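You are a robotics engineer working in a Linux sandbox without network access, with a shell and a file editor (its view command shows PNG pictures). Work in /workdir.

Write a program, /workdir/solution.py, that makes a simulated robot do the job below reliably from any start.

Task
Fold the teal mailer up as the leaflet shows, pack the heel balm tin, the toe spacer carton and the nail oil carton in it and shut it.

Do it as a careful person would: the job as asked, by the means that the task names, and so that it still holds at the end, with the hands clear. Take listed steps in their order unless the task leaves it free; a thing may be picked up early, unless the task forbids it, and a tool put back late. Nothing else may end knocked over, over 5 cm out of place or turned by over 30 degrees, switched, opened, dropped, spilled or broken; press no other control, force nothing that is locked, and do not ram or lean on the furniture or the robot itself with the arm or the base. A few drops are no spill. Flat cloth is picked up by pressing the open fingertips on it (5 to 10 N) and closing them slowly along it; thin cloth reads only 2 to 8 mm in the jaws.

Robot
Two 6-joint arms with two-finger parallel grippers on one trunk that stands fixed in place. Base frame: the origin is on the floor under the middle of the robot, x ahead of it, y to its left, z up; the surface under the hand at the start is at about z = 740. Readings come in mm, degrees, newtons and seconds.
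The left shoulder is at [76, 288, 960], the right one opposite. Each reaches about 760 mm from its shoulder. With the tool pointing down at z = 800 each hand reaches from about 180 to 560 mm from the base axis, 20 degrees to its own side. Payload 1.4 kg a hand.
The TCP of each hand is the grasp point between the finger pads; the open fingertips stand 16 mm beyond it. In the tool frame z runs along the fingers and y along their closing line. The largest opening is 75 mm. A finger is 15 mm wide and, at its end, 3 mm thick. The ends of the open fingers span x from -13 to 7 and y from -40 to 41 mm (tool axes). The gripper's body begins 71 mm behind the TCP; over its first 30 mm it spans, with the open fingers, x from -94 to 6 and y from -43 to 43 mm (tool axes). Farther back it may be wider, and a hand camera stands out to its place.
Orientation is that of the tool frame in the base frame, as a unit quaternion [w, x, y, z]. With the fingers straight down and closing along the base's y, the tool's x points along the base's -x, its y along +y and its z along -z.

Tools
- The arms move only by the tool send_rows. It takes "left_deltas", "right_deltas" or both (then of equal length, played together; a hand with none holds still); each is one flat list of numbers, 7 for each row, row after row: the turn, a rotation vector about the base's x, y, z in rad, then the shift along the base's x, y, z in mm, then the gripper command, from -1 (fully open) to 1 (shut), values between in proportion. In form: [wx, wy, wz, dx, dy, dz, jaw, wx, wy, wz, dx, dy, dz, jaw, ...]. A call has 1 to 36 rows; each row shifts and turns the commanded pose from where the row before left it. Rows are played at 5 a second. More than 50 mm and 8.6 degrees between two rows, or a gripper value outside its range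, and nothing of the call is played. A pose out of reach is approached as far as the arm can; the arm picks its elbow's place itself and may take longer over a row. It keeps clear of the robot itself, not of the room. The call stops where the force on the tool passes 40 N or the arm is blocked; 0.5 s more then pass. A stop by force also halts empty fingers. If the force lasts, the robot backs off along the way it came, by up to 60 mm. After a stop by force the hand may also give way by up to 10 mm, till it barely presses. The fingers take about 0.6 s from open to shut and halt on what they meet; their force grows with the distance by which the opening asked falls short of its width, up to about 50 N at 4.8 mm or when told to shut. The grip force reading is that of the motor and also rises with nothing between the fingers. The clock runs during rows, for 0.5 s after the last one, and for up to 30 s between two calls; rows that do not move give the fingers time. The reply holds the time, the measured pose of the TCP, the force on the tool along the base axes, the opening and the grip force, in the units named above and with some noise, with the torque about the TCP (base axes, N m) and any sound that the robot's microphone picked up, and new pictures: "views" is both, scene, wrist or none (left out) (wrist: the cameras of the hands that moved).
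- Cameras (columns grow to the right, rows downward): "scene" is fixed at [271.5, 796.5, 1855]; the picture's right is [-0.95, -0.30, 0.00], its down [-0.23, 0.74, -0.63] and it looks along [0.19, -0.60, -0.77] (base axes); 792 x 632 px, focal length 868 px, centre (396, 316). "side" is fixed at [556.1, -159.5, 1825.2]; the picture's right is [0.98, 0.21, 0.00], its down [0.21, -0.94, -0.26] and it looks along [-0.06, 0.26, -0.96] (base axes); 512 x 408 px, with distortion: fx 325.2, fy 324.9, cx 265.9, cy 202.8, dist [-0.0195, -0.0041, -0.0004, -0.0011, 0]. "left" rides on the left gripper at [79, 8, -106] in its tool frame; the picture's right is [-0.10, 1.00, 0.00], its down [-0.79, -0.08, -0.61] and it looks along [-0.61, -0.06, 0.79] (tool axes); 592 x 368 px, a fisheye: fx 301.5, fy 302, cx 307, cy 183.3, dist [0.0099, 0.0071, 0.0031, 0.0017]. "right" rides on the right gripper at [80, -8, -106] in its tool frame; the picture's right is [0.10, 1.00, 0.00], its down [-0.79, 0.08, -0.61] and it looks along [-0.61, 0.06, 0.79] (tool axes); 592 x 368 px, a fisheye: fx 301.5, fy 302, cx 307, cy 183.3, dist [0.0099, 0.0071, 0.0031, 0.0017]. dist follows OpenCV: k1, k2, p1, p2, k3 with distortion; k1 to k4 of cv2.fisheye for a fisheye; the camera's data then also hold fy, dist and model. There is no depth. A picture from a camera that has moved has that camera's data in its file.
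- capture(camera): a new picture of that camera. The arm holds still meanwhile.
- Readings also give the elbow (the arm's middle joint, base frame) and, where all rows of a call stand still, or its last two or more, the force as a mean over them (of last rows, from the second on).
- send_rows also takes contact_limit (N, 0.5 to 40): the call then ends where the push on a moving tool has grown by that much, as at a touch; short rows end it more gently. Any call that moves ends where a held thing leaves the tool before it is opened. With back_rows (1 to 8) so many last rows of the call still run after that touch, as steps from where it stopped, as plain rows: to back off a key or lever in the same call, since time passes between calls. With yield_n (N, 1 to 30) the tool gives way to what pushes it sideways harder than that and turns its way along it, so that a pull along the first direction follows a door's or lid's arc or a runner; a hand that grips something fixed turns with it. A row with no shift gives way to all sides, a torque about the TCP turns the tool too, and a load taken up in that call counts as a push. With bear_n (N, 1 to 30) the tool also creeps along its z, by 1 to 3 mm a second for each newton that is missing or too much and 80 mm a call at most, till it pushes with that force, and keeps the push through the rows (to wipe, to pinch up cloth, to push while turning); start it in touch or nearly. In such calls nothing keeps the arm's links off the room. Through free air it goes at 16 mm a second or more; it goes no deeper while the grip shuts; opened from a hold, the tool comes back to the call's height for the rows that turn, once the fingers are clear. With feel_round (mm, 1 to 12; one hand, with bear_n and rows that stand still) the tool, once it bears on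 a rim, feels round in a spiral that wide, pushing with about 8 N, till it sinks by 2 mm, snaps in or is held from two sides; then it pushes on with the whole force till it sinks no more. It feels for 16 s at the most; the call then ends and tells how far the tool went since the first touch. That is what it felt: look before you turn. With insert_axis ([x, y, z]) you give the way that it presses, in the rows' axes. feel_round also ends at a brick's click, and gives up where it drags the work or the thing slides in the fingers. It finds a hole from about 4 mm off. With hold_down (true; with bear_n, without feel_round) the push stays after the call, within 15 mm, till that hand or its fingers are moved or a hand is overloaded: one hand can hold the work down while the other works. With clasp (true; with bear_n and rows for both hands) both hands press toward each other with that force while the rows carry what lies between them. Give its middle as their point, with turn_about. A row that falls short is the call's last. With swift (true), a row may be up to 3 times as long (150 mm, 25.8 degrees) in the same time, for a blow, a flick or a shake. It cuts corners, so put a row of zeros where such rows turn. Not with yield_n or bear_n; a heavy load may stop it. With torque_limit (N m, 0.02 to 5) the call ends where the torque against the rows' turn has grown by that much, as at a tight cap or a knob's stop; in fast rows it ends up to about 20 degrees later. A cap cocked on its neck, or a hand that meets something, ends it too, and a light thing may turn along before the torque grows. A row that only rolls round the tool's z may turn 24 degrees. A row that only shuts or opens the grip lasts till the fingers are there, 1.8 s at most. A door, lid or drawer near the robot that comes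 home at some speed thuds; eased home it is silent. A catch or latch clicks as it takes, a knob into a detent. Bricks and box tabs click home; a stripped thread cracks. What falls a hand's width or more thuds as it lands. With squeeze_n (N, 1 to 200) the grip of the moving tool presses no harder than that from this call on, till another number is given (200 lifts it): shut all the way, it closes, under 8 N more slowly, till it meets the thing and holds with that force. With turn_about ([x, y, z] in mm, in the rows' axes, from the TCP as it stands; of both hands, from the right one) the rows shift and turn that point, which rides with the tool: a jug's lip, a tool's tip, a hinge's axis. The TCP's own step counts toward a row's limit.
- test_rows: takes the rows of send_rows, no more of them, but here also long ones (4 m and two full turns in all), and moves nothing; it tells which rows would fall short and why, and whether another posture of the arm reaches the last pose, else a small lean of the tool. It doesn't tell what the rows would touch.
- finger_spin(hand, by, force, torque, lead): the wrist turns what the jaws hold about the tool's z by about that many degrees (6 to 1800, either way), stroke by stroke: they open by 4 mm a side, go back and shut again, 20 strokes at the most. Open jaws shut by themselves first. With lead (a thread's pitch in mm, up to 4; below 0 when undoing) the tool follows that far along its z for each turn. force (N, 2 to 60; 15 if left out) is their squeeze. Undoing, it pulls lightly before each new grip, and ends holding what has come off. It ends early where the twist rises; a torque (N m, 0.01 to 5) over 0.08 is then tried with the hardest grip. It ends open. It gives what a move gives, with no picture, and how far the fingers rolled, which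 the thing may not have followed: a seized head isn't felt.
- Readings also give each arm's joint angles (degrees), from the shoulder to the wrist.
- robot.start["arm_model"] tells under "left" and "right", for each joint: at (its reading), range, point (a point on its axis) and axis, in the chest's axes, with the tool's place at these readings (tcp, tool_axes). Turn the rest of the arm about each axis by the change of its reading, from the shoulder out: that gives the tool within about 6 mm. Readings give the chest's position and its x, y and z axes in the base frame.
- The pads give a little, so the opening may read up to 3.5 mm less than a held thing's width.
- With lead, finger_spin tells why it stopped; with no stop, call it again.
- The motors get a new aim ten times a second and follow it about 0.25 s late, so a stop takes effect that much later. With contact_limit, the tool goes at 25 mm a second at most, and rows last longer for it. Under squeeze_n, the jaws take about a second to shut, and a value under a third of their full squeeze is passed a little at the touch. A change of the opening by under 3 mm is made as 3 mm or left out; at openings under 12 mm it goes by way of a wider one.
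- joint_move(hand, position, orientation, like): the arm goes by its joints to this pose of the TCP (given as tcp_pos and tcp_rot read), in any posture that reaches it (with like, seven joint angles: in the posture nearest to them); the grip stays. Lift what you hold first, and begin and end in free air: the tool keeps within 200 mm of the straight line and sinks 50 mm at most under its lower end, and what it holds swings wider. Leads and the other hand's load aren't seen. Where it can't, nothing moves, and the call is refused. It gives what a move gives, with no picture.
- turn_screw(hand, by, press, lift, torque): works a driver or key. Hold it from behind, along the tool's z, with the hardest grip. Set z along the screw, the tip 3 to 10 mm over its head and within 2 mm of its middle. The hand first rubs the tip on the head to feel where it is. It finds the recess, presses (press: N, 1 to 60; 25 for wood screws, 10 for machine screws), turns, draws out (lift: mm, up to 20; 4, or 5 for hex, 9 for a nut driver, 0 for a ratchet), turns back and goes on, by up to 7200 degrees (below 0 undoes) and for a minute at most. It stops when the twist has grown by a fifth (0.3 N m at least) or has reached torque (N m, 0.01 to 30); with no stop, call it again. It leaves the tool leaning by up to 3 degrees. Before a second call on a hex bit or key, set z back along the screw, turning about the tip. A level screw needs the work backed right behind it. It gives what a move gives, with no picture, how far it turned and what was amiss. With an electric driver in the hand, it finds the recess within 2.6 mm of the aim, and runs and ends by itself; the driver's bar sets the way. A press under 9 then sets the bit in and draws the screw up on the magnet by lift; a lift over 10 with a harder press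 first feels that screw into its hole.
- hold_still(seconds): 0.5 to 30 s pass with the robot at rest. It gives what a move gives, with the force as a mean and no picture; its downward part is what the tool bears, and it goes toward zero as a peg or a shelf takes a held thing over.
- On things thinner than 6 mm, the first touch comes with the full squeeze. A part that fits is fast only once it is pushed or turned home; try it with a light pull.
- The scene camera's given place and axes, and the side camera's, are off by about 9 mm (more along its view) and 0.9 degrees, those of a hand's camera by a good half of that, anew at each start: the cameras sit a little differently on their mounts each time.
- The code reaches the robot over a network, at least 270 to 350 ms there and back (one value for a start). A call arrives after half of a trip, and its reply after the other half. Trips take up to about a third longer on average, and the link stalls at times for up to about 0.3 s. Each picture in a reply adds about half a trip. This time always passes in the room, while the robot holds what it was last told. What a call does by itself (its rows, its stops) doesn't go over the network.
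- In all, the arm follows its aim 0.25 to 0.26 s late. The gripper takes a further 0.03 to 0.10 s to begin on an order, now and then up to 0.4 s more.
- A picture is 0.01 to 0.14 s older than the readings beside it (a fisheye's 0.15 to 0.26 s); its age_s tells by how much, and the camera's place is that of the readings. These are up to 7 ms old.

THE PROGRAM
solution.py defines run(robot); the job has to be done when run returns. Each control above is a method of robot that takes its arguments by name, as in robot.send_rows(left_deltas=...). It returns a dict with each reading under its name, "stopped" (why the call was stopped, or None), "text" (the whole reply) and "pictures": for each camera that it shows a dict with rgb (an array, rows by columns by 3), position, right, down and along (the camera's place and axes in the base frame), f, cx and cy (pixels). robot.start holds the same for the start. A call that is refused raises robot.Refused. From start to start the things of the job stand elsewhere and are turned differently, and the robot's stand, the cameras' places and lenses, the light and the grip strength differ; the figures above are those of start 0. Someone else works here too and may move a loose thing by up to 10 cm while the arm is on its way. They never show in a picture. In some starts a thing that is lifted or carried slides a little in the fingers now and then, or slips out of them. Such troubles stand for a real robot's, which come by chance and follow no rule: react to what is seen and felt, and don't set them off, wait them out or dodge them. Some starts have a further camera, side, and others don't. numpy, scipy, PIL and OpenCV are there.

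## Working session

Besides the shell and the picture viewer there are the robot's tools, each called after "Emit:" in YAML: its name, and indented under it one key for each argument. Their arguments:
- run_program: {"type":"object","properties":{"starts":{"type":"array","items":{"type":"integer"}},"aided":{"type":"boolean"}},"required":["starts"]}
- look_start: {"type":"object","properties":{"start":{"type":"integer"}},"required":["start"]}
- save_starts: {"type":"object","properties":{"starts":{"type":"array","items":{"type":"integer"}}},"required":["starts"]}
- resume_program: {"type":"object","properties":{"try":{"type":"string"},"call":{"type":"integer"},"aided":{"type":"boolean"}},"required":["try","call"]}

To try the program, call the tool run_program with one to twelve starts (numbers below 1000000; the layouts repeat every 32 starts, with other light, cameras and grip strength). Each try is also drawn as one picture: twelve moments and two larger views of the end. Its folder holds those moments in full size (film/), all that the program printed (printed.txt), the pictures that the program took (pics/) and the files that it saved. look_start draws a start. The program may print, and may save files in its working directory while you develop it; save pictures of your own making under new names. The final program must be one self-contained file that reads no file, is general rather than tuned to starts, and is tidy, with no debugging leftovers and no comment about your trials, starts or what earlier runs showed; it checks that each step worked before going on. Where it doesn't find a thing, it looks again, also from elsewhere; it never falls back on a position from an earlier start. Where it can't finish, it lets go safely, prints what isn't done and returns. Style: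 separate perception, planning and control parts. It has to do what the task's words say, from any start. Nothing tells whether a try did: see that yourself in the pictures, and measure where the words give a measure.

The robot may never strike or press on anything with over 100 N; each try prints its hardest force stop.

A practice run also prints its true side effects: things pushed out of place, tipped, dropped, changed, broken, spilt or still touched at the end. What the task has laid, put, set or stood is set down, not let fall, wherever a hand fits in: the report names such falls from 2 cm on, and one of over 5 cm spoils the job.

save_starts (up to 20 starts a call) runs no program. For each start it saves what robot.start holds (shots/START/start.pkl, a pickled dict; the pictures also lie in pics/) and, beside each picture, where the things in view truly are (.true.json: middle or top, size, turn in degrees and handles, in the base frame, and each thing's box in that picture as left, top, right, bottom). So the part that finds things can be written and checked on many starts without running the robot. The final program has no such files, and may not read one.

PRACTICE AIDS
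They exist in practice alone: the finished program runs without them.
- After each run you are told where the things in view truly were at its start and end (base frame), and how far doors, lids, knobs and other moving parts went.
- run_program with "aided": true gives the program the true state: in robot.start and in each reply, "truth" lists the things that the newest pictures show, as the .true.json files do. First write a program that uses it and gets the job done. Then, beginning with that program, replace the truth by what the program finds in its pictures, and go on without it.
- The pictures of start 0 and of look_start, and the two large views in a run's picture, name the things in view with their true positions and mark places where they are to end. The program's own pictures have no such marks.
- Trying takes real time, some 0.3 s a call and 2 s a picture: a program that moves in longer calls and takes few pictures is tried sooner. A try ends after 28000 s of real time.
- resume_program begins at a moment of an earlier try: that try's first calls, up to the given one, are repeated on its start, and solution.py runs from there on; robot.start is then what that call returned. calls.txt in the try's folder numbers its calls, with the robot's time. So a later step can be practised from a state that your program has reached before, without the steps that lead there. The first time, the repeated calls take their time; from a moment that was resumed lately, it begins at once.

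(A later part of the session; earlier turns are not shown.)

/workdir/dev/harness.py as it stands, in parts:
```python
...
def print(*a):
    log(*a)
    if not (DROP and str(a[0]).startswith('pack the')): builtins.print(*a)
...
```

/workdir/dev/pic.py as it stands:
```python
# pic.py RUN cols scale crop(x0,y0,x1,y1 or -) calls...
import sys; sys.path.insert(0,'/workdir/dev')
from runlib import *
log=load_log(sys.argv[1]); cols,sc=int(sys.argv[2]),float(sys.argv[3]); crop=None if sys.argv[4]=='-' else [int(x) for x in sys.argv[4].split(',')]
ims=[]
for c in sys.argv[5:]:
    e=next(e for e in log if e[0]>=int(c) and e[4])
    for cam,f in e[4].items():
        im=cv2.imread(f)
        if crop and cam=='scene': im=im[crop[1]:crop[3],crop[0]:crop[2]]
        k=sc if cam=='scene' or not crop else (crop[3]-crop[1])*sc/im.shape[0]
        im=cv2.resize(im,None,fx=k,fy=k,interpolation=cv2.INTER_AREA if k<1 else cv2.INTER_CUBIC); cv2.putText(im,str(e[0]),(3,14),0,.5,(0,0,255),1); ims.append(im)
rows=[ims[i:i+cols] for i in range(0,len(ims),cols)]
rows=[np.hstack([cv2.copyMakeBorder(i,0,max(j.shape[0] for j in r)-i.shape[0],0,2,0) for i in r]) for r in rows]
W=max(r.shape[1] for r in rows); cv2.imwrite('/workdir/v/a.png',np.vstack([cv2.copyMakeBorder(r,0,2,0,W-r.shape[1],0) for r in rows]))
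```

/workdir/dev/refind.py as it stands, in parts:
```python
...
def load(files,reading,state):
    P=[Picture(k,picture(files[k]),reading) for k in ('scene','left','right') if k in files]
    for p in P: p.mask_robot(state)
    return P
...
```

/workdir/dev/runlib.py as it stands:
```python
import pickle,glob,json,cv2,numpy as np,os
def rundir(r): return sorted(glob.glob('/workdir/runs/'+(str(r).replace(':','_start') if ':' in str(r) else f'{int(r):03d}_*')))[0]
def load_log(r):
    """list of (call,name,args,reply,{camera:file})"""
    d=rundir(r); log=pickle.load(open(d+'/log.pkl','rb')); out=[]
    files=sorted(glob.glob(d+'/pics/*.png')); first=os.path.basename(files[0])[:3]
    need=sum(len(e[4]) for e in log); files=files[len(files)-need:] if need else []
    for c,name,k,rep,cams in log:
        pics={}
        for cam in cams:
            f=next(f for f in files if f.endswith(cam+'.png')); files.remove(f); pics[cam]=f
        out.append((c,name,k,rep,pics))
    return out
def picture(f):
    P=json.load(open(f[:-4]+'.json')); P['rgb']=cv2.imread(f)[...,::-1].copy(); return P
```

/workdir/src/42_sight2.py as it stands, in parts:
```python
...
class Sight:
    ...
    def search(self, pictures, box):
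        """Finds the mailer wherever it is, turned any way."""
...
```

```bash
cd /workdir && cat src/20_arm.py; cat src/52_places.py
```

```text
# ======================================================================
# Model of the robot
# ======================================================================

SIDE = {'left': 1., 'right': -1.}
OTHER = {'left': 'right', 'right': 'left'}
JOINT_LOW = vec(-148, -88, 2, -88, 2, -118)
JOINT_HIGH = vec(173, 118, 175, 88, 178, 118)
JOINT_STIFFNESS = vec(1.25, 1.25, 1.5, .35, .23, .2)     # N m per degree
UPPER_ARM, FOREARM, WRIST_LINK, ELBOW_BEND = 264., 252.3, 73.9, 13.76
WRIST_TO_TCP = vec(44., 0., 166.3)
TIP, PALM, LENS = vec(0., 0., 16.), vec(6., 0., -71.), vec(80., 0., -106.)
OPEN = 75.


def shoulder(hand):
    return vec(60., 300. * SIDE[hand], 960.)


def forward(hand, q):
    """Shoulder, elbow, wrist, wrist centre, TCP and tool axes at joint angles q."""
    s = SIDE[hand]
    q = np.moveaxis(np.asarray(q, float), -1, 0)
    swing = rz(-s * q[0])
    start = shoulder(hand) + 20. * swing[..., 0]
    elbow = start + UPPER_ARM * (swing @ ry(q[1]))[..., 2]
    wrist = elbow + FOREARM * (swing @ ry(q[1] + q[2] - ELBOW_BEND))[..., 2]
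    pitched = swing @ ry(q[1] + q[2] + q[3])
    centre = wrist + WRIST_LINK * pitched[..., 2]
    R = pitched @ rx(s * (90. - q[4])) @ rz(-s * q[5])
    return start, elbow, wrist, centre, centre + R @ WRIST_TO_TCP, R


def inverse(hand, p, R):
    """Joint angles for a tool pose, and how far inside the arm's limits it is."""
    s = SIDE[hand]
    d = p - R @ WRIST_TO_TCP - shoulder(hand)
    swing = np.degrees(np.arctan2(d[..., 1], d[..., 0]))
    M = rz(-swing) @ R
    pitch = (np.degrees(np.arctan2(M[..., 0, 2], M[..., 2, 2])) + 30.) % 360. - 30.
    yaw = np.degrees(np.arcsin(np.clip(-M[..., 1, 2], -1., 1.)))
    N = rx(-yaw) @ ry(-pitch) @ M
    roll = np.degrees(np.arctan2(N[..., 1, 0], N[..., 0, 0]))
    out = np.hypot(d[..., 0], d[..., 1]) - 20. - WRIST_LINK * sin(pitch)
    up = d[..., 2] - WRIST_LINK * cos(pitch)
    span = np.hypot(out, up)
    fold = (span ** 2 - UPPER_ARM ** 2 - FOREARM ** 2) / (2 * UPPER_ARM * FOREARM)
    elbow = np.degrees(np.arccos(np.clip(fold, -1., 1.)))
    lift = np.degrees(np.arctan2(out, up)
                      - np.arctan2(FOREARM * sin(elbow), UPPER_ARM + FOREARM * cos(elbow)))
    q = np.stack([-s * swing, lift, elbow + ELBOW_BEND, pitch - lift - elbow - ELBOW_BEND,
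                  90. - s * yaw, -s * roll], -1)
    margin = np.minimum(q - JOINT_LOW, JOINT_HIGH - q).min(-1)
    return q, np.minimum(margin, 0.5 * (UPPER_ARM + FOREARM - span))


def wind_up(hand, q, point, force):
    """How far beyond each of a stack of postures to command the joints for a push at a tool point."""
    *_, p, R = forward(hand, q[:, None] + np.vstack([np.zeros(6), 0.01 * np.eye(6)]))
    moved = p + apply(R, point[:, None])
    levers = (moved[:, 1:] - moved[:, :1]) / 1000. / np.radians(0.01)
    return apply(levers, force) / JOINT_STIFFNESS


def hand_shape():
    """Balls that stand for the hand: centres, radii and the finger (0: none) of each."""
    balls = []
    depth = (0, 16, 36, 46, 61, 78)
    back_edge, thickness = (-6, -20, -48, -62, -94, -94), (3, 7, 14, 18, 24, 24)
    for finger, d in itertools.product((1, -1), (0, 6, 12, 19, 27, 36, 46, 56, 68)):
        back, half = np.interp(d, depth, back_edge), np.interp(d, depth, thickness) / 2
        for x in np.linspace(7 - half, back + half, 2 + d // 19):
            balls.append((x, finger * half, 16 - d, half, finger))
    balls += [(x, y, -78, 17, 0) for x in (-9, -32, -55, -79) for y in (-28, 0, 28)]
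    balls += [(-44, 0, z, 34, 0) for z in (-115, -140, -166, -185)]
    balls += [(x, 0, z, r, 0) for x, z, r in ((5, -135, 9), (20, -131, 8), (35, -127, 8),
                                              (50, -122, 8), (63, -118, 8), (83, -111, 20))]
    balls = np.array(balls, float)
    return balls[:, :3], balls[:, 3], balls[:, 4]


HAND_CENTRES, HAND_RADII, HAND_FINGER = hand_shape()
RADII = np.r_[HAND_RADII, [34., 34., 36., 42.], [40.] * 7, [40.] * 5]
IS_FINGER = np.r_[HAND_FINGER != 0, [False] * 16]
IS_CAMERA = np.r_[HAND_CENTRES[:, 0] > 10., [False] * 16]
FROM_TIP = np.r_[16. - HAND_CENTRES[:, 2], [300.] * 16]
IS_HAND = (FROM_TIP < 100.) & ~IS_CAMERA


def arm_balls(hand, q, opening):
    """Centres of the balls that cover hand and arm, for a stack of postures."""
    start, elbow, wrist, centre, p, R = forward(hand, q)
    local = HAND_CENTRES + opening[:, None, None] / 2 * HAND_FINGER[:, None] * Y
    across = heading(90. - SIDE[hand] * q[:, 0])
    motor, above = np.cross(unit(centre - wrist), across), np.cross(unit(wrist - elbow), across)
    links = [a[:, None] + (b - a)[:, None] * np.arange(1, n + 1)[:, None] / n for a, b, n in (
        (centre, centre + 74. * motor, 2), (centre, wrist, 2),
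        (wrist + 10. * above, elbow + 25. * above, 7), (elbow, start, 5))]
    return np.concatenate([local @ transposed(R) + p[:, None]] + links, 1)


def gap_to_trunk(balls):
    """Room between each ball of hand and wrist and the plate that carries the arms."""
    b = balls[:, :-12]
    ahead = np.maximum(b[..., 0] - np.where(IS_CAMERA[:-12], 156., 183.), 0.)
    return np.hypot(ahead, np.maximum(b[..., 2] - 880., 0.)) - RADII[:-12] - 12.


def gap_between_arms(a, b):
    """Room between the arms beyond what the robot itself insists on."""
    big = RADII > 6.
    a, b, r = a[:, big], b[:, big], (RADII + np.where(IS_CAMERA, 4., 12.))[big]
    square = (a * a).sum(2)[:, :, None] + (b * b).sum(2)[:, None] - 2 * a @ transposed(b)
    return (np.sqrt(np.maximum(square, 0.)) - r[:, None] - r).min((1, 2))


# ======================================================================
# Planning: where on the table the mailer is worked on
# ======================================================================

class Station:
    """A place at which some folds come easy, how much each of x, y and yaw matters, and
    the spots (panel, u, v) around the mailer that the fingers need there."""

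    def __init__(self, ideal, scale, elbow_room=()):
        self.ideal, self.scale, self.elbow_room = vec(*ideal), vec(*scale), elbow_room

    def awkwardness(self, places):
        off = places - self.ideal
        return np.linalg.norm(np.c_[off[:, :2], wrap(off[:, 2])] / self.scale, axis=1)


FOR_END_WALLS = Station((415, 120, 89), (35, 70, 5), [('base', -150, v) for v in (-50, 0, 50)])
FOR_SIDE_WALLS = Station((380, 70, 0), (30, 60, 6), [('right inner', u, -265) for u in (-25, 10)])
FOR_THE_LID = Station((400, 85, 3), (18, 35, 7))


class Floorplan:
    """The part of the table, from its near edge to a far limit, on which the mailer may be slid."""

    ROOM = 15.

    def __init__(self, near, far):
        self.near, self.far = near, far

    def leeway(self, m, places, spots=()):
        """The room that the mailer, folded as it is, would have at each place."""
        R, p = panel_frames(m.box.angles)
        rim = apply(R[EDGE_PANEL[::3]], EDGE_POINT[::3]) + p[EDGE_PANEL[::3]]
        rim = np.vstack([rim] + [m.box.on_panel(*spot)[0] for spot in spots])
        points = rim @ transposed(rz(places[:, 2])) + (places * (X + Y) + TABLE_Z * Z)[:, None]
        rooms = [block.gap(points) - 20. * block.handled for block in m.blocks if not m.box.holds(block)]
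        rooms += [self.far - points[..., 0], points[..., 0] - 130.]
        return np.minimum(np.min(rooms, (0, 2)), places[:, 0] - self.near - 35.)

    def cost(self, m, station, places):
        overhang = (self.near - places[:, 0] + HALF_DEPTH * np.abs(cos(places[:, 2]))
                    + HALF_WIDTH * np.abs(sin(places[:, 2])))
        crowding = self.ROOM - self.leeway(m, places, station.elbow_room)
        return station.awkwardness(places) + np.maximum(overhang - 5., 0.) / 10. + np.maximum(crowding / 5., 0.) ** 2

    def better_place(self, m, station, gain):
        """The best place for a station, or None if the mailer stands about as well already."""
        grid = itertools.product(np.arange(-20., 121., 10.), np.arange(-60., 261., 20.), np.arange(-1.5, 1.6, .5))
        places = station.ideal + np.array(list(grid)) * (1., 1., station.scale[2])
        costs = self.cost(m, station, places)
        if self.cost(m, station, m.box.place[None])[0] < costs.min() + gain:
            return None
        return places[np.argmin(costs)]

    def route(self, m, goal):
        """Places by which the mailer slides to a goal clear of everything else."""
        start = m.box.place
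        change = vec(*(goal - start)[:2], wrap(goal[2] - start[2]))
        share = np.linspace(0., 1., 17)[1:, None]
        wanted = np.minimum(self.leeway(m, start[None]) + 60. * share[:, 0] - 5., self.ROOM)
        rated = []
        for bulge in itertools.product((0, -25, 25, -50, 50), range(0, 201, 25), (0, -.1, .1, -.2, .2)):
            places = start + share * change + 4. * share * (1. - share) * bulge * vec(1., 1., change[2])
            lack = np.maximum(wanted - self.leeway(m, places), 0.).sum()
            rated.append((20. * lack + np.abs(bulge) @ (1., 1., 200.), places[1::2]))
        return min(rated, key=lambda entry: entry[0])[1]
```

```bash
cd /workdir && python3 dev/pic.py 077:134 3 1.0 - 327 332 340 346 354 2>&1 | tail -3; python3 - <<'E'
import pickle
log=pickle.load(open('/workdir/runs/077_start134/log.pkl','rb'))
for e in log:
    if e[0] in (331,333,334,345,347,348):
        r=e[3]; print(e[0], {k:r[k] for k in ('right_tcp_pos','right_force','right_moment','right_joint angles')})
        if e[0] in (333,347):
            import numpy as np
            print(np.round(np.array(e[2]['right_deltas']).reshape(-1,7),2))
E
```

```text
331 {'right_tcp_pos': [556.6, -58.9, 825.0], 'right_force': [-2.6, -0.9, 0.3], 'right_moment': [-0.05, -0.02, -0.03], 'right_joint angles': [20.4, 76.2, 0.0, 18.9, 81.5, 57.4, -102.6]}
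333 {'right_tcp_pos': [556.3, -61.0, 769.9], 'right_force': [0.5, -0.3, 1.0], 'right_moment': [0.01, 0.0, 0.0], 'right_joint angles': [19.7, 77.1, 0.0, 29.8, 71.0, 56.0, -103.2]}
[[-1.000e-02 -0.000e+00  1.000e-02  1.320e+00 -6.700e-01 -1.278e+01
  -6.000e-01]
 [-1.000e-02  1.000e-02  1.000e-02 -9.300e-01 -1.600e-01 -2.596e+01
  -6.000e-01]
 [ 1.000e-02 -2.000e-02  0.000e+00  2.740e+00  1.030e+00  5.320e+00
  -6.000e-01]
 [ 0.000e+00  0.000e+00  0.000e+00 -1.600e-01 -6.000e-02 -5.600e+00
  -6.000e-01]
 [ 0.000e+00  0.000e+00  0.000e+00 -1.400e-01 -5.000e-02 -5.600e+00
  -6.000e-01]
 [-0.000e+00  0.000e+00 -0.000e+00 -2.600e-01 -1.000e-01 -5.970e+00
  -6.000e-01]
 [-0.000e+00  1.000e-02  0.000e+00 -1.360e+00 -5.100e-01 -9.050e+00
  -6.000e-01]
 [-3.000e-02  3.000e-02 -0.000e+00 -6.780e+00 -4.900e+00 -1.500e+01
  -6.000e-01]
 [ 0.000e+00  0.000e+00  0.000e+00  0.000e+00  0.000e+00  0.000e+00
  -6.000e-01]]
334 {'right_tcp_pos': [557.3, -60.5, 773.1], 'right_force': [-7.8, -2.5, 1.6], 'right_moment': [0.01, 0.01, 0.0], 'right_joint angles': [19.8, 76.8, 0.0, 29.7, 71.2, 56.2, -103.2]}
345 {'right_tcp_pos': [554.0, -58.1, 830.7], 'right_force': [-1.1, 0.0, 0.6], 'right_moment': [0.02, 0.04, -0.01], 'right_joint angles': [23.9, 72.7, 0.0, 23.1, 82.0, 69.5, -114.9]}
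347 {'right_tcp_pos': [566.4, -56.5, 808.9], 'right_force': [-3.1, -3.8, 14.4], 'right_moment': [0.39, 1.17, 0.22], 'right_joint angles': [22.7, 74.2, 0.0, 25.4, 75.1, 66.0, -107.6]}
[[-1.000e-02  3.000e-02 -6.000e-02 -1.910e+00 -1.620e+00 -1.546e+01
  -6.000e-01]
 [-1.000e-02  2.000e-02 -5.000e-02  7.600e-01  9.900e-01 -2.914e+01
  -6.000e-01]
 [ 1.000e-02 -2.000e-02 -0.000e+00  3.610e+00  1.600e+00  6.440e+00
  -6.000e-01]
 [ 0.000e+00  0.000e+00  0.000e+00  8.000e-02  3.000e-02 -5.590e+00
  -6.000e-01]
 [ 0.000e+00  0.000e+00  0.000e+00  6.000e-02  3.000e-02 -5.600e+00
  -6.000e-01]
 [-0.000e+00  0.000e+00 -0.000e+00 -9.000e-02 -4.000e-02 -6.030e+00
  -6.000e-01]
 [-0.000e+00  1.000e-02  0.000e+00 -1.020e+00 -4.500e-01 -8.790e+00
  -6.000e-01]
 [-2.000e-02  3.000e-02 -0.000e+00 -7.000e+00 -4.200e+00 -1.464e+01
  -6.000e-01]
 [ 0.000e+00  0.000e+00  0.000e+00  0.000e+00  0.000e+00  0.000e+00
  -6.000e-01]]
348 {'right_tcp_pos': [565.8, -59.4, 783.1], 'right_force': [-2.6, -2.3, 7.5], 'right_moment': [0.0, 0.26, 0.11], 'right_joint angles': [23.4, 76.8, 0.0, 25.8, 73.5, 69.2, -108.2]}
```

View /workdir/v/a.png

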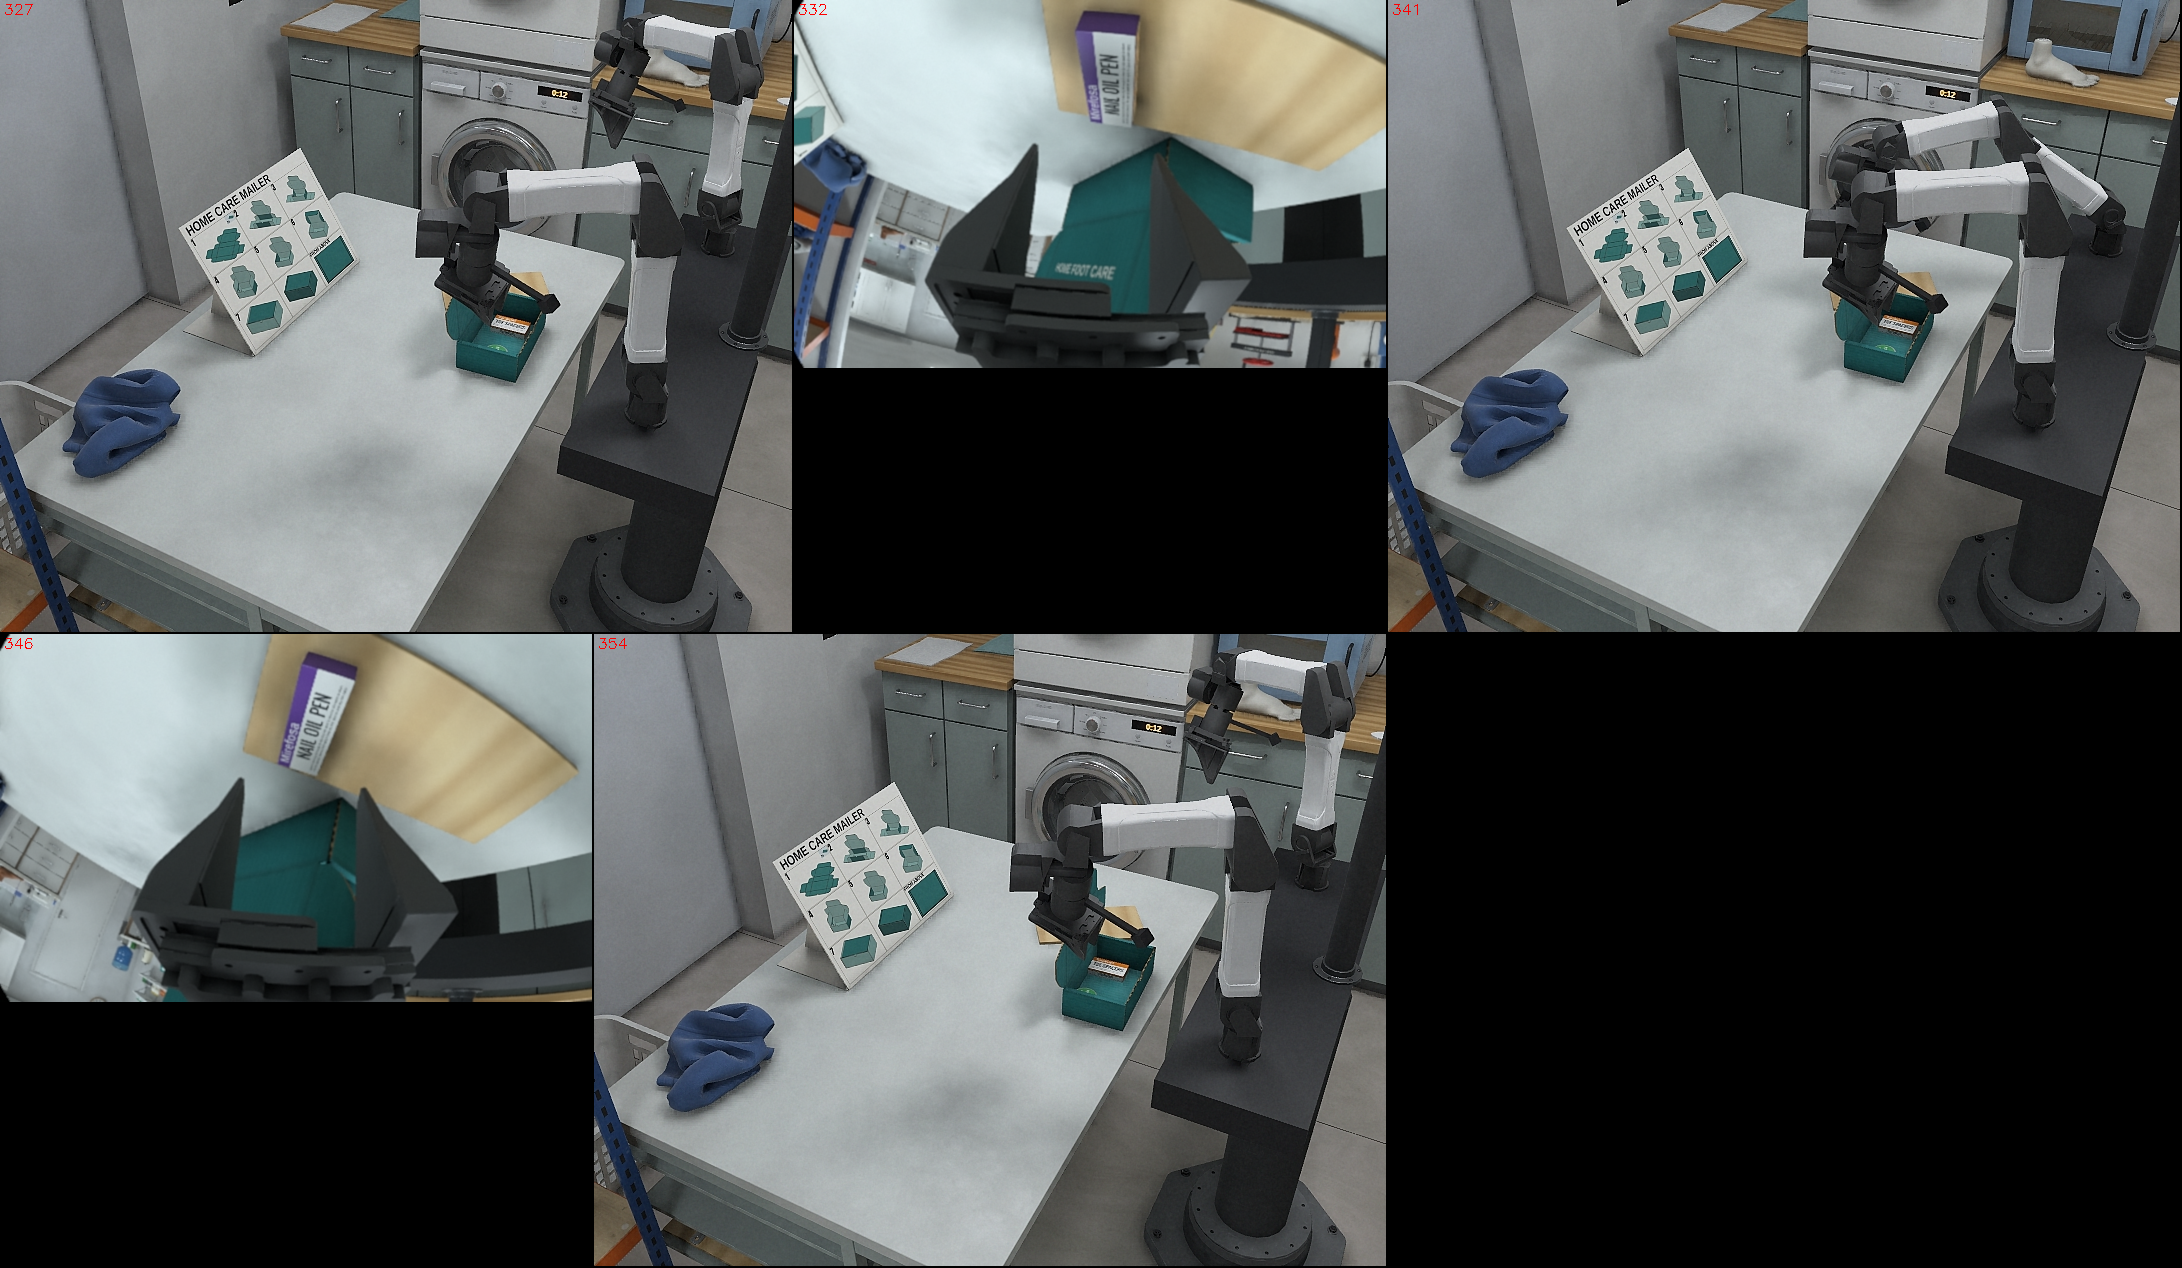

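```bash
cd /workdir && cat dev/drypack.py; grep -h " = pack\| = draw_board" runs/07[0-9]_start*/trace.txt runs/06[0-9]_start*/trace.txt 2>/dev/null | awk '{print $2,$3}' | sed 's/\/.*//' | sort | uniq -c | sort -k3 | head -70
```

```text
import sys; args=sys.argv[1:]; sys.argv=['x']
exec(open('/workdir/dev/dry.py').read())
Block=lambda place,half,top: type("B",(),dict(place=np.array(place,float)))
G={'front':90,'back':90}; G.update({f+k:90 for f in('left','right') for k in(' front ear',' back ear',' outer',' top',' inner')})
def setup(j):
    j.survey(); j.box.place=vec(380,70,0); j.box.lock(G); j.box['lid']=5; st=[s for s in j.steps() if s[0].startswith('pack')]; j.steps=lambda:st
    def attempt(move,options,least):
        c,room=tune(j.m,move,options)
        if move is pack: print(f"{c['item'].name[:3]} {why(j.m,move,c,1)} f{c['facing']} l{c['lean']:.0f} |",end=' ')
        if room>=least: move(j.m,**c)
        elif move is pack: raise KeyboardInterrupt
        return room>=least
    j.attempt=attempt
for n in args:
    try: dry(int(n),setup)
    except KeyboardInterrupt: print(n,'FAIL')
      2 pack Lik=2@0
      2 pack Lik=5@0
      1 pack Lik=7@0
      3 pack Lik=8@0
      1 pack Rblk=-12@17
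      3 pack Rblk=-12@3
      4 pack Rblk=-12@5
      5 pack Rblk=-1@17
      3 pack Rblk=-2@17
      4 pack Rblk=-3@17
      3 pack Rblk=-4@17
      1 pack Rblk=-7@17
      4 pack Rblk=0@17
      1 pack Rblk=0@18
      1 pack Rblk=10@17
      2 pack Rblk=11@17
      2 pack Rblk=1@17
      2 pack Rblk=2@17
      1 pack Rblk=3@17
      3 pack Rblk=4@17
      1 pack Rblk=4@3
      1 pack Rblk=5@17
      1 pack Rblk=7@17
      1 pack Rblk=9@17
      5 pack Rbox=-0@17
      1 pack Rbox=-0@3
      1 pack Rbox=-11@6
      1 pack Rbox=-12@5
      1 pack Rbox=-13@2
      1 pack Rbox=-13@5
      1 pack Rbox=-13@6
      2 pack Rbox=-14@1
      2 pack Rbox=-14@5
     10 pack Rbox=-1@17
      1 pack Rbox=-1@3
      6 pack Rbox=-2@17
      5 pack Rbox=-3@17
      1 pack Rbox=-4@1
      4 pack Rbox=-4@17
      1 pack Rbox=-4@3
      1 pack Rbox=-5@17
      1 pack Rbox=0@17
      4 pack Rbox=10@17
      2 pack Rbox=11@17
      1 pack Rbox=12@17
      5 pack Rbox=1@17
      5 pack Rbox=1@3
      8 pack Rbox=2@17
      5 pack Rbox=2@3
      9 pack Rbox=3@17
      7 pack Rbox=4@17
      1 pack Rbox=4@2
     17 pack Rbox=5@17
      1 pack Rbox=5@6
     23 pack Rbox=6@17
      1 pack Rbox=6@18
     14 pack Rbox=7@17
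      1 pack Rbox=7@18
     16 pack Rbox=8@17
     13 pack Rbox=9@17
      1 pack Rik=-1@0
      1 pack Rik=-8@0
      1 pack Rik=2@0
      1 pack Rik=3@0
      1 pack Rtrunk=-24@0
      4 pack Rtrunk=-29@1
      1 pack Rtrunk=1@0
```

```bash
cd /workdir && n=$(grep -n "# pack" runs/077_start139/trace.txt | head -1 | cut -d: -f1); tail -n +$n runs/077_start139/trace.txt | cut -c1-200 | head -120
```

```text
# pack the heel balm tin @217 t=488 real=1013
 = slide Lbox=9@0/9 right [400 85 3]
      ~218 move r at [-39 -104 71] short [-2 -10 -3] w 8.6
   [221] look lr 0.84 moved[-6 8 -1] [406 99 3] err [-12 -6 -1]  
# pack the heel balm tin @221 t=494 real=1034
      ~222 move l at [-32 100 71] short [-2 -1 1] w 29.7
      ~223 move l at [-82 101 153] short [-0 0 -3] w 29.9
      ~224 travel l at [-57 271 271] short [1 -1 1] w 29.9
      ~225 move r at [-33 -111 71] short [-5 -6 -2] w 29.3
      ~226 move r at [-82 -111 153] short [2 -2 5] w 29.5
      ~227 travel r at [-84 -451 271] short [0 0 4] w 29.5
   [230] look lr 0.93 [407 93 5] err [-10 -6 -1]  
# pack the heel balm tin @230 t=511 real=1069
   [230] spot True heel [308 -251 -1] roll 0 bot 8 q 0.57 true [325 -248 756] -173.0 tilt 0
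   board [321 -324 101] q 0.60 [341 -324 744] -168.0
 = pack Rbox=-2@17/22 lean=40 tilt=-1 skew=0 u=-3 shift=0 swing=-6 more_lean=-2 more_tilt=-3 flip=240 facing=-135 v=53 
      ~231 travel r at [-110 -332 70] short [-0 -1 1] w 75.1
   [232] look_at heel [310 -251 -1] roll 0 bot 8 q 0.68 true [325 -248 756] -173.0 tilt 0
      ~233 move r at [-108 -332 10] short [1 -1 2] w 74.9
      ~234 move r at [-108 -332 10] short [-2 -1 2] w 49.0
      ~235 move r at [-108 -332 70] short [1 -1 2] w 49.0
   DROP heel balm tin row 11/16
      ~236 travel r at [1 58 100] short [0 0 0] w 59.9
pack the heel balm tin: test drop
      ~237 move r at [1 58 100] short [-2 -1 -1] w 71.8
      ~238 move r at [-21 35 161] short [-0 -3 4] w 71.8
      ~239 travel r at [-98 -443 271] short [-1 -1 1] w 71.8
   [242] look lr 0.92 [410 93 5] err [-10 -5 -1]  
# pack the heel balm tin @242 t=541 real=1111
   [242] spot False heel [386 162 0] roll 0 bot 8 q 0.01 0.03 0.01 0.03 true [287 69 748] -102.0 tilt 180
 = hover Lik=12@0/1 lean=21 swing=-35 distance=255 
      ~244 travel r at [-26 46 124] short [-3 1 -1] w 74.9
   [246] look r 0.83 [410 93 5] err [-10 -6 -1]  
      ~247 travel r at [-105 -443 271] short [0 -3 0] w 74.9
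   [247] spot False heel [386 162 0] roll 0 bot 8 q 0.03 0.06 0.03 0.04 true [287 69 748] -102.0 tilt 180
      ~248 travel r at [-106 -336 263] short [3 -0 -1] w 74.9
   [250] look r 0.84 [410 93 5] err [-11 -6 -1]  
   [250] spot False heel [386 162 0] roll 0 bot 8 q 0.01 0.02 0.01 0.02 true [287 69 748] -102.0 tilt 180
      ~251 travel r at [-167 -191 263] short [-1 -4 -0] w 74.9
   [253] look r 0.81 [410 93 5] err [-11 -6 -1]  
   [253] spot False heel [386 162 0] roll 0 bot 8 q 0.01 0.03 0.01 0.03 true [287 69 748] -102.0 tilt 180
      ~254 travel r at [-125 -469 263] short [2 -1 2] w 74.9
   [256] look r 0.85 [410 93 5] err [-11 -6 -1]  
   [256] spot False heel [386 162 0] roll 0 bot 8 q 0.01 0.04 0.01 0.04 true [287 69 748] -102.0 tilt 180
      ~257 travel r at [57 -318 263] short [-2 1 -1] w 74.9
   [259] look r 0.85 [410 93 5] err [-11 -6 -1]  
   [259] spot False heel [386 162 0] roll 0 bot 8 q 0.01 0.03 0.01 0.03 true [287 69 748] -102.0 tilt 180
      ~261 travel r at [-46 -85 263] short [-7 -2 4] w 74.9
   [263] look r 0.88 [410 93 5] err [-11 -6 -1]  
   [263] spot False heel [386 162 0] roll 0 bot 8 q 0.01 0.04 0.01 0.04 true [287 69 748] -102.0 tilt 180
      ~264 travel r at [23 -534 263] short [1 2 -1] w 74.9
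   [266] look r 0.80 [410 93 5] err [-11 -7 -1]  
   [266] spot False heel [386 162 0] roll 0 bot 8 q 0.02 0.03 0.02 0.03 true [287 69 748] -102.0 tilt 180
the heel balm tin went into the mailer, but cannot be made out there
   board [321 -326 101] q 0.64 [341 -324 744] -168.0
      ~267 travel r at [-102 -442 271] short [5 -3 -2] w 74.9
   [270] look lr 0.92 [410 93 5] err [-11 -6 -1]  
# pack the toe spacer carton @270 t=588 real=1180
   [270] spot True toe  [321 -333 -172] roll 0 bot 8 q 0.35 true [342 -327 756] -168.0 tilt 0
   board [320 -325 101] q 0.62 [341 -324 744] -168.0
 = pack Rbox=3@17/22 lean=33 tilt=1 skew=2 u=-4 shift=-0 swing=-0 more_lean=-2 more_tilt=8 flip=0 facing=180 v=-53 
      ~271 travel r at [-113 -415 70] short [-1 -0 -0] w 71.8
   [272] look_at toe  [320 -365 -168] roll 0 bot 8 q 0.52 true [336 -357 756] -168.0 tilt 0
      ~273 move r at [-117 -447 10] short [-21 10 -12] w 71.6
      ~274 move r at [-117 -447 10] short [-25 17 -12] w 38.5
      ~275 move r at [-117 -447 70] short [-2 1 -1] w 21.8
      ~276 travel r at [-4 -53 101] short [-2 3 3] w 0.0
   [278] look r 0.85 [410 93 5] err [-11 -7 -1]  
pack the toe spacer carton: the right fingers stand 0 mm apart, not 10 to 75
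      ~279 move r at [-6 -53 99] short [-2 1 3] w 28.1
      ~280 move r at [-31 -46 162] short [-1 -0 3] w 25.0
      ~281 travel r at [-102 -442 271] short [-1 0 -3] w 25.0
   [284] look lr 0.91 [410 93 5] err [-11 -6 -1]  
# pack the toe spacer carton @284 t=621 real=1230
   [284] spot True toe  [593 647 88] roll 90 bot 0 q 0.35 0.37 0.37 0.17 true [324 -372 756] -175.0 tilt 0
 = hover Rik=-249@0/1 REFUSED lean=45 swing=0 distance=360 
pack the toe spacer carton: there is no room to hover
   [287] look lr 0.92 [410 93 5] err [-11 -6 -1]  
# pack the toe spacer carton @287 t=621 real=1238
   [287] spot True toe  [603 641 87] roll 90 bot 0 q 0.37 0.41 0.40 0.18 true [324 -372 756] -175.0 tilt 0
 = hover Rik=-249@0/1 REFUSED lean=45 swing=0 distance=360 
pack the toe spacer carton: there is no room to hover
   [290] look lr 0.92 [410 93 5] err [-11 -6 -1]  
# pack the toe spacer carton @290 t=621 real=1248
   [290] spot True toe  [624 658 -89] roll 180 bot 0 q 0.34 0.39 0.41 0.14 true [324 -372 756] -175.0 tilt 0
 = hover Rik=-273@0/1 REFUSED lean=45 swing=0 distance=360 
pack the toe spacer carton: there is no room to hover
   [293] look lr 0.92 [410 93 5] err [-11 -6 -1]  
# pack the toe spacer carton @293 t=621 real=1258
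   [293] spot True toe  [625 658 -89] roll 180 bot 0 q 0.37 0.39 0.42 0.14 true [324 -372 756] -175.0 tilt 0
 = hover Rik=-274@0/1 REFUSED lean=45 swing=0 distance=360 
pack the toe spacer carton: there is no room to hover
   [296] look lr 0.92 [410 93 5] err [-11 -6 -1]  
# pack the toe spacer carton @296 t=621 real=1267
   [296] spot True toe  [631 656 -108] roll 180 bot 0 q 0.37 0.41 0.46 0.17 true [324 -372 756] -175.0 tilt 0
 = hover Rik=-276@0/1 REFUSED lean=45 swing=0 distance=360 
pack the toe spacer carton: there is no room to hover
   [299] look lr 0.91 [410 93 5] err [-11 -6 -1]  
# pack the toe spacer carton @299 t=621 real=1276
   [299] spot True toe  [632 659 -106] roll 180 bot 0 q 0.38 0.41 0.45 0.17 true [324 -372 756] -175.0 tilt 0
 = hover Rik=-279@0/1 REFUSED lean=45 swing=0 distance=360 
pack the toe spacer carton: there is no room to hover
   [302] look lr 0.92 [410 93 5] err [-11 -6 -1]  
# pack the toe spacer carton @302 t=621 real=1285
   [302] spot True toe  [631 658 -107] roll 180 bot 0 q 0.38 0.40 0.46 0.17 true [324 -372 756] -175.0 tilt 0
 = hover Rik=-277@0/1 REFUSED lean=45 swing=0 distance=360 
pack the toe spacer carton: there is no room to hover
   [305] look lr 0.92 [410 93 5] err [-11 -6 -1]  
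# pack the toe spacer carton @305 t=621 real=1294
   [305] spot True toe  [625 658 -89] roll 180 bot 0 q 0.38 0.40 0.42 0.17 true [324 -372 756] -175.0 tilt 0
 = hover Rik=-274@0/1 REFUSED lean=45 swing=0 distance=360 
pack the toe spacer carton: there is no room to hover
   [308] look lr 0.91 [410 93 5] err [-11 -6 -1]  
# pack the toe spacer carton @308 t=621 real=1302
   [308] spot True toe  [631 658 -108] roll 180 bot 0 q 0.37 0.40 0.46 0.17 true [324 -372 756] -175.0 tilt 0
 = hover Rik=-277@0/1 REFUSED lean=45 swing=0 distance=360 
pack the toe spacer carton: there is no room to hover
   [311] look lr 0.91 [410 93 5] err [-11 -6 -1]  
# pack the toe spacer carton @311 t=621 real=1310
   [311] spot True toe  [625 659 -89] roll 180 bot 0 q 0.38 0.40 0.41 0.17 true [324 -372 756] -175.0 tilt 0
```

```bash
cd /workdir && grep " = pack" runs/0[5-7][0-9]_start*/trace.txt | awk '{split($4,a,/[=@\/]/); if (a[2]<3 && a[3]<12) print $1,$4,$5}' | sed 's/runs\///;s/\/trace.txt://' | uniq -c | head -70; python3 - <<'E'
import glob,re,numpy as np
# item moves by 'someone'
for f in sorted(glob.glob('/workdir/runs/*/trace.txt')):
    last={}
    for l in open(f):
        m=re.search(r'(spot \w+|look_at) (\w+) .*true \[([-\d ]+)\] ([-\d.]+)',l)
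        if m:
            p=np.array(m.group(3).split(),float); k=m.group(2)
            if m.group(1)=='look_at' and k in last and np.linalg.norm(p-last[k])>3: print(f.split('/')[-2],k,last[k],p,m.group(4))
            last[k]=p
E
```

```text
      1 053_start22 Rblk=2@3/22 lean=43
      1 053_start22 Rik=-1@0/22 lean=49
      1 053_start22 Rik=-1@0/23 lean=49
      1 053_start6 Rbox=-11@2/22 lean=29
      1 059_start14 Rblk=-12@5/23 lean=28
      1 059_start14 Rblk=-12@5/22 lean=28
      1 059_start14 Rblk=-12@5/23 lean=28
      1 059_start14 Rblk=-2@3/22 lean=18
      1 059_start20 Rtrunk=-14@2/22 lean=38
      1 062_start12 Lik=2@0/22 lean=38
      1 062_start14 Rbox=2@3/22 lean=28
      1 062_start14 Rbox=2@3/22 lean=27
      1 068_start36 Rik=2@0/22 lean=19
      2 068_start36 Rbox=1@3/22 lean=30
      1 068_start36 Rbox=1@3/22 lean=32
      2 068_start36 Rbox=2@3/22 lean=30
      1 068_start36 Rbox=1@3/22 lean=32
      1 068_start36 Rbox=2@3/22 lean=29
      1 068_start38 Rik=-1@0/22 lean=27
      1 069_start44 Lik=2@0/22 lean=38
      1 071_start61 Rbox=-1@3/22 lean=44
      1 071_start61 Rbox=-14@5/22 lean=38
      1 071_start62 Rtrunk=-29@1/22 REFUSED
      2 071_start62 Rtrunk=-29@1/23 REFUSED
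      1 071_start62 Rtrunk=-29@1/22 REFUSED
      1 071_start62 Rtrunk=-24@0/23 lean=22
      1 071_start62 Rtrunk=1@0/22 lean=29
      1 071_start63 Rblk=-12@3/23 lean=37
      1 071_start63 Rblk=-12@5/22 lean=36
      2 071_start63 Rblk=-12@5/23 lean=37
      1 071_start64 Rbox=-0@3/22 lean=37
      1 071_start65 Rbox=-14@5/23 lean=36
      1 071_start65 Rbox=-14@1/22 lean=37
      1 071_start65 Rbox=-14@1/22 lean=38
      1 071_start65 Rbox=-13@2/22 lean=38
      1 071_start67 Rblk=-12@3/23 lean=37
      1 071_start67 Rbox=1@3/22 lean=31
      1 071_start67 Rbox=-13@6/22 lean=42
      1 071_start67 Rbox=-11@6/23 lean=36
      1 071_start67 Rbox=-13@5/22 lean=37
      1 071_start67 Rbox=-12@5/22 lean=33
      1 077_start130 Rblk=-12@3/23 lean=42
      1 077_start132 Rbox=-4@3/22 lean=38
      1 077_start133 Rblk=-12@5/23 lean=37
      1 077_start134 Rbox=-4@1/22 lean=32
      1 077_start134 Rik=-8@0/23 lean=21
059_start14 toe [ 321. -258. 1004.] [ 323. -260.  756.] 13.0
059_start14 nail [ 325. -256. 1010.] [ 320. -257.  757.] 10.0
059_start14 nail [ 330. -366. 1010.] [ 343. -375.  757.] 22.0
059_start18 heel [ 558. -162.  756.] [ 547. -216.  756.] 169.0
059_start8 nail [492. -73. 757.] [466. -90. 757.] -63.0
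068_start33 nail [418. -97. 757.] [ 438. -179.  757.] 15.0
071_start62 heel [383. -53. 749.] [303. -88. 749.] 122.0
077_start139 toe [ 342. -327.  756.] [ 336. -357.  756.] -168.0
```

```bash
cd /workdir && cat src/44_things.py; grep -n "def strongest_spots" -A22 src/4*.py | head -5
```

```text
# ======================================================================
# Perception: the table, the board and the things on it
# ======================================================================

def top_view(picture, state, image, xs, ys, height):
    """An image of a picture as it lies on a level plane (rows along x), and where it is in sight."""
    points = np.stack(np.broadcast_arrays(xs[:, None], ys, TABLE_Z + height), -1)
    pixels = picture.project(state, points.reshape(-1, 3)).reshape(len(xs), len(ys), 2)
    return picture.sample(image, pixels), picture.sample(picture.hidden, pixels, 1.) < .1


def colour_share(picture, colour):
    """How much each pixel looks like a named colour, from 0 to 1."""
    if colour == 'teal':
        return tealness(picture.shades)
    red, green, blue = np.moveaxis(np.log(picture.rgb + 5.), 2, 0)
    r, b = red - green, blue - green
    if colour == 'white':
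        return (1. - ramp(np.hypot(r, b), .09, .2)) * ramp(green, 3.4, 4.)
    if colour == 'wood':
        return ramp(np.minimum(1.6 * r, -b), .1, .18) * (1. - ramp(r, .3, .45))
    return {'orange': ramp(np.minimum(r, -b), .24, .44), 'purple': ramp(np.minimum(1.5 * r, b), .06, .24),
            'green': ramp(np.minimum(-r, -1.6 * b), .17, .35)}[colour]


def bare_table(picture):
    """The pixels that belong to a wide stretch of even grey."""
    light = cv2.GaussianBlur(np.log(picture.rgb.mean(2) + 10.), (0, 0), .6)
    even = cv2.morphologyEx(light, cv2.MORPH_GRADIENT, np.ones((3, 3))) < .055
    plain = (even & (colour_share(picture, 'white') > .3)).astype(np.uint8)
    _, labels, stats, _ = cv2.connectedComponentsWithStats(cv2.erode(plain, np.ones((5, 5))))
    wide = (labels > 0) & (stats[labels, cv2.CC_STAT_AREA] > 600)
    return cv2.dilate(wide.astype('f'), np.ones((9, 9)))


def strongest_spots(pictures, state, colour, height, size, count):
    """The places on the table with the most of a colour within a square of some size."""
    xs, ys = np.arange(140., 800., 4.), np.arange(-720., 620., 4.)
    total, seen = 0., 0.
    for picture in pictures:
        share, in_sight = top_view(picture, state, colour_share(picture, colour), xs, ys, height)
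        total, seen = total + share * in_sight, seen + in_sight
    density = cv2.blur((total / (seen + .5)).astype('f'), (size // 4, size // 4))
    spots = []
    for _ in range(count):
        i, j = np.unravel_index(np.argmax(density), density.shape)
        spots.append((xs[i], ys[j]))
        cv2.circle(density, (int(j), int(i)), size // 3, 0., -1)
    return spots


def paint(thing, point, normal):
    """1 where a thing (its top at z = 0) has its own colour, -1 where it has a white label or bare metal."""
    point, normal = (point + thing.height / 2 * Z) @ rx(thing.roll) / thing.size, normal @ rx(thing.roll)
    if thing.disc:
        coloured = normal[2] > .5 and np.hypot(*point[:2]) < .5
    else:
        coloured = point[1] > .21 if normal[2] > .5 else point[2] > .21 or normal[1] > -.5
    return 1. if coloured else -1.


def surface_points(thing):
    """Points on and around a thing (its top at z = 0): place, the way it faces, and the weights
    with which the thing's own colour there, and anything but the ground, speak for it."""
    def spread(half, count):
        return np.linspace(1. - half, half - 1., count)

    long, wide = thing.half
    if thing.round:
        rings = [(r * heading(a), r) for r in (8., 15., 19., 22., 26., 28.) for a in np.arange(0., 360., 300. / r)]
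        return map(np.array, zip(*((point, Z, (1., .4) if r < long else (-1., -.47)) for point, r in rings)))
    rim = [(vec(x, s * wide, 0.), s * Y) for s in (1, -1) for x in spread(long, 15)]
    rim += [(vec(s * long, y, 0.), s * X) for s in (1, -1) for y in spread(wide, 8)]
    if thing.colour == 'wood':
        points = [(point + step * out, Z, (-np.sign(step), 0.)) for point, out in rim for step in (-9., -3., 3., 9.)]
        return map(np.array, zip(*points))
    top = [vec(x, y, 0.) for x in spread(long, 13) for y in spread(wide, 10)]
    points = [(point, Z, (paint(thing, point, Z), .4)) for point in top]
    for point, out in rim:
        for step in (1.5, 4.):
            points += [(point + step * out, -out, (-.5, -.6)), (point + step * out - thing.height * Z, out, (-.5, -.6))]
        side = [point - share * thing.height * Z for share in (.1, .5, .9)]
        points += [(spot, out, (.7 * paint(thing, spot, out), 0.)) for spot in side]
    return map(np.array, zip(*points))


def find_thing(pictures, state, thing, seeds, doubt, turn_doubt=100.):
    """Fits a thing's faces to the colours in the pictures: its place, and the share of it that agrees."""
    points, normals, weights = surface_points(thing)
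    evidence = []
    for picture in pictures:
        ground = np.max([colour_share(picture, 'wood'), colour_share(picture, 'teal'), bare_table(picture)], 0)
        layers = np.dstack([colour_share(picture, thing.colour), .5 - ground, np.ones_like(ground)])
        hidden = np.maximum(picture.hidden, picture.behind_mailer(state, thing.top))
        evidence.append(layers * (1. - hidden)[..., None])

    def agreement(places):
        turn = rz(places[:, 2])
        world = points @ transposed(turn) + np.c_[places[:, :2], np.full(len(places), TABLE_Z + thing.top)][:, None]
        values = 0.
        for picture, image in zip(pictures, evidence):
            facing = ramp((unit(picture.pose(state)[1] - world) * (normals @ transposed(turn))).sum(2), 0., .2)
            values += picture.sample(image, picture.project(state, world)) * facing[..., None]
        coloured = np.maximum(weights[:, 0], 0.)
        colour_seen = values[..., 0] @ coloured / (values[..., 2] @ coloured + 5.)
        return ((values[..., :2] * weights).sum((1, 2)) * np.minimum(.15 + 4. * colour_seen, 1.),
                values[..., 2] @ (coloured + .5 * np.abs(weights[:, 1])))

    random = np.random.default_rng(0)
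    places, scale = np.array(seeds, float), vec(doubt, doubt, turn_doubt)
    for count in (500, 300, 200, 150, 150, 100, 100, 100, 100):
        varied = np.resize(places, (count, 3)) + random.normal(0., 1., (count, 3)) * scale
        places = np.vstack([places, varied])
        places = places[np.argsort(-agreement(places)[0])[:count // 12]]
        scale *= (.62, .62, .5 if scale[2] > 4. else .7)
    gained, possible = agreement(places[:1])
    return places[0], gained[0] / (possible[0] + 30.)


def table_edge(pictures, state, behind):
    """The x of the table's near edge, which is nearer than `behind`: a straight step from grey to anything else."""
    xs, ys = np.arange(110., behind, 2.), np.arange(-420., 480., 6.)
    support = np.zeros(len(xs) - 6)
    for picture in pictures:
        light, in_sight = top_view(picture, state, np.log(picture.rgb + 10.), xs, ys, 0.)
        grey = top_view(picture, state, colour_share(picture, 'white'), xs, ys, 0.)[0]
        teal = top_view(picture, state, colour_share(picture, 'teal'), xs, ys, 0.)[0]
        step = ramp(np.linalg.norm(light[6:] - light[:-6], axis=2), .08, .3) * ramp(light[6:, :, 1], 4.3, 4.7)
        votes = step * grey[6:] * (1. - teal[:-6]) * in_sight[6:] * in_sight[:-6]
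        support += np.convolve(votes.sum(1), np.ones(5) / 5, 'same')
    return xs[3:-3][np.argmax(support)]
src/44_things.py:38:def strongest_spots(pictures, state, colour, height, size, count):
src/44_things.py-39-    """The places on the table with the most of a colour within a square of some size."""
src/44_things.py-40-    xs, ys = np.arange(140., 800., 4.), np.arange(-720., 620., 4.)
src/44_things.py-41-    total, seen = 0., 0.
src/44_things.py-42-    for picture in pictures:
```

```bash
cd /workdir && python3 dev/pic.py 077:139 3 1.0 - 240 246 263 272 282 284; python3 - <<'E'
import pickle
log=pickle.load(open('/workdir/runs/077_start139/log.pkl','rb'))
for e in log:
    if e[0] in (270,272,273,274,275,284):
        print(e[0],[(t['name'][:4],t['centre'],t['yaw']) for t in e[3].get('truth',[]) if t['name'][:4] in('heel','toe ','nail')])
E
```

```text
270 [('heel', [287.0, 69.0, 748.0], -102.0), ('toe ', [342.0, -327.0, 756.0], -168.0), ('nail', [358.0, -400.0, 757.0], -163.0)]
272 [('heel', [287.0, 69.0, 748.0], -102.0), ('toe ', [336.0, -357.0, 756.0], -168.0), ('nail', [358.0, -400.0, 757.0], -163.0)]
273 [('heel', [287.0, 69.0, 748.0], -102.0), ('toe ', [336.0, -357.0, 756.0], -168.0), ('nail', [381.0, -408.0, 757.0], -162.0)]
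274 [('heel', [287.0, 69.0, 748.0], -102.0), ('toe ', [339.0, -376.0, 756.0], -176.0), ('nail', [382.0, -410.0, 757.0], -166.0)]
275 [('heel', [287.0, 69.0, 748.0], -102.0), ('toe ', [324.0, -372.0, 756.0], -175.0), ('nail', [382.0, -410.0, 757.0], -166.0)]
284 [('heel', [287.0, 69.0, 748.0], -102.0), ('toe ', [324.0, -372.0, 756.0], -175.0), ('nail', [382.0, -410.0, 757.0], -166.0)]
```

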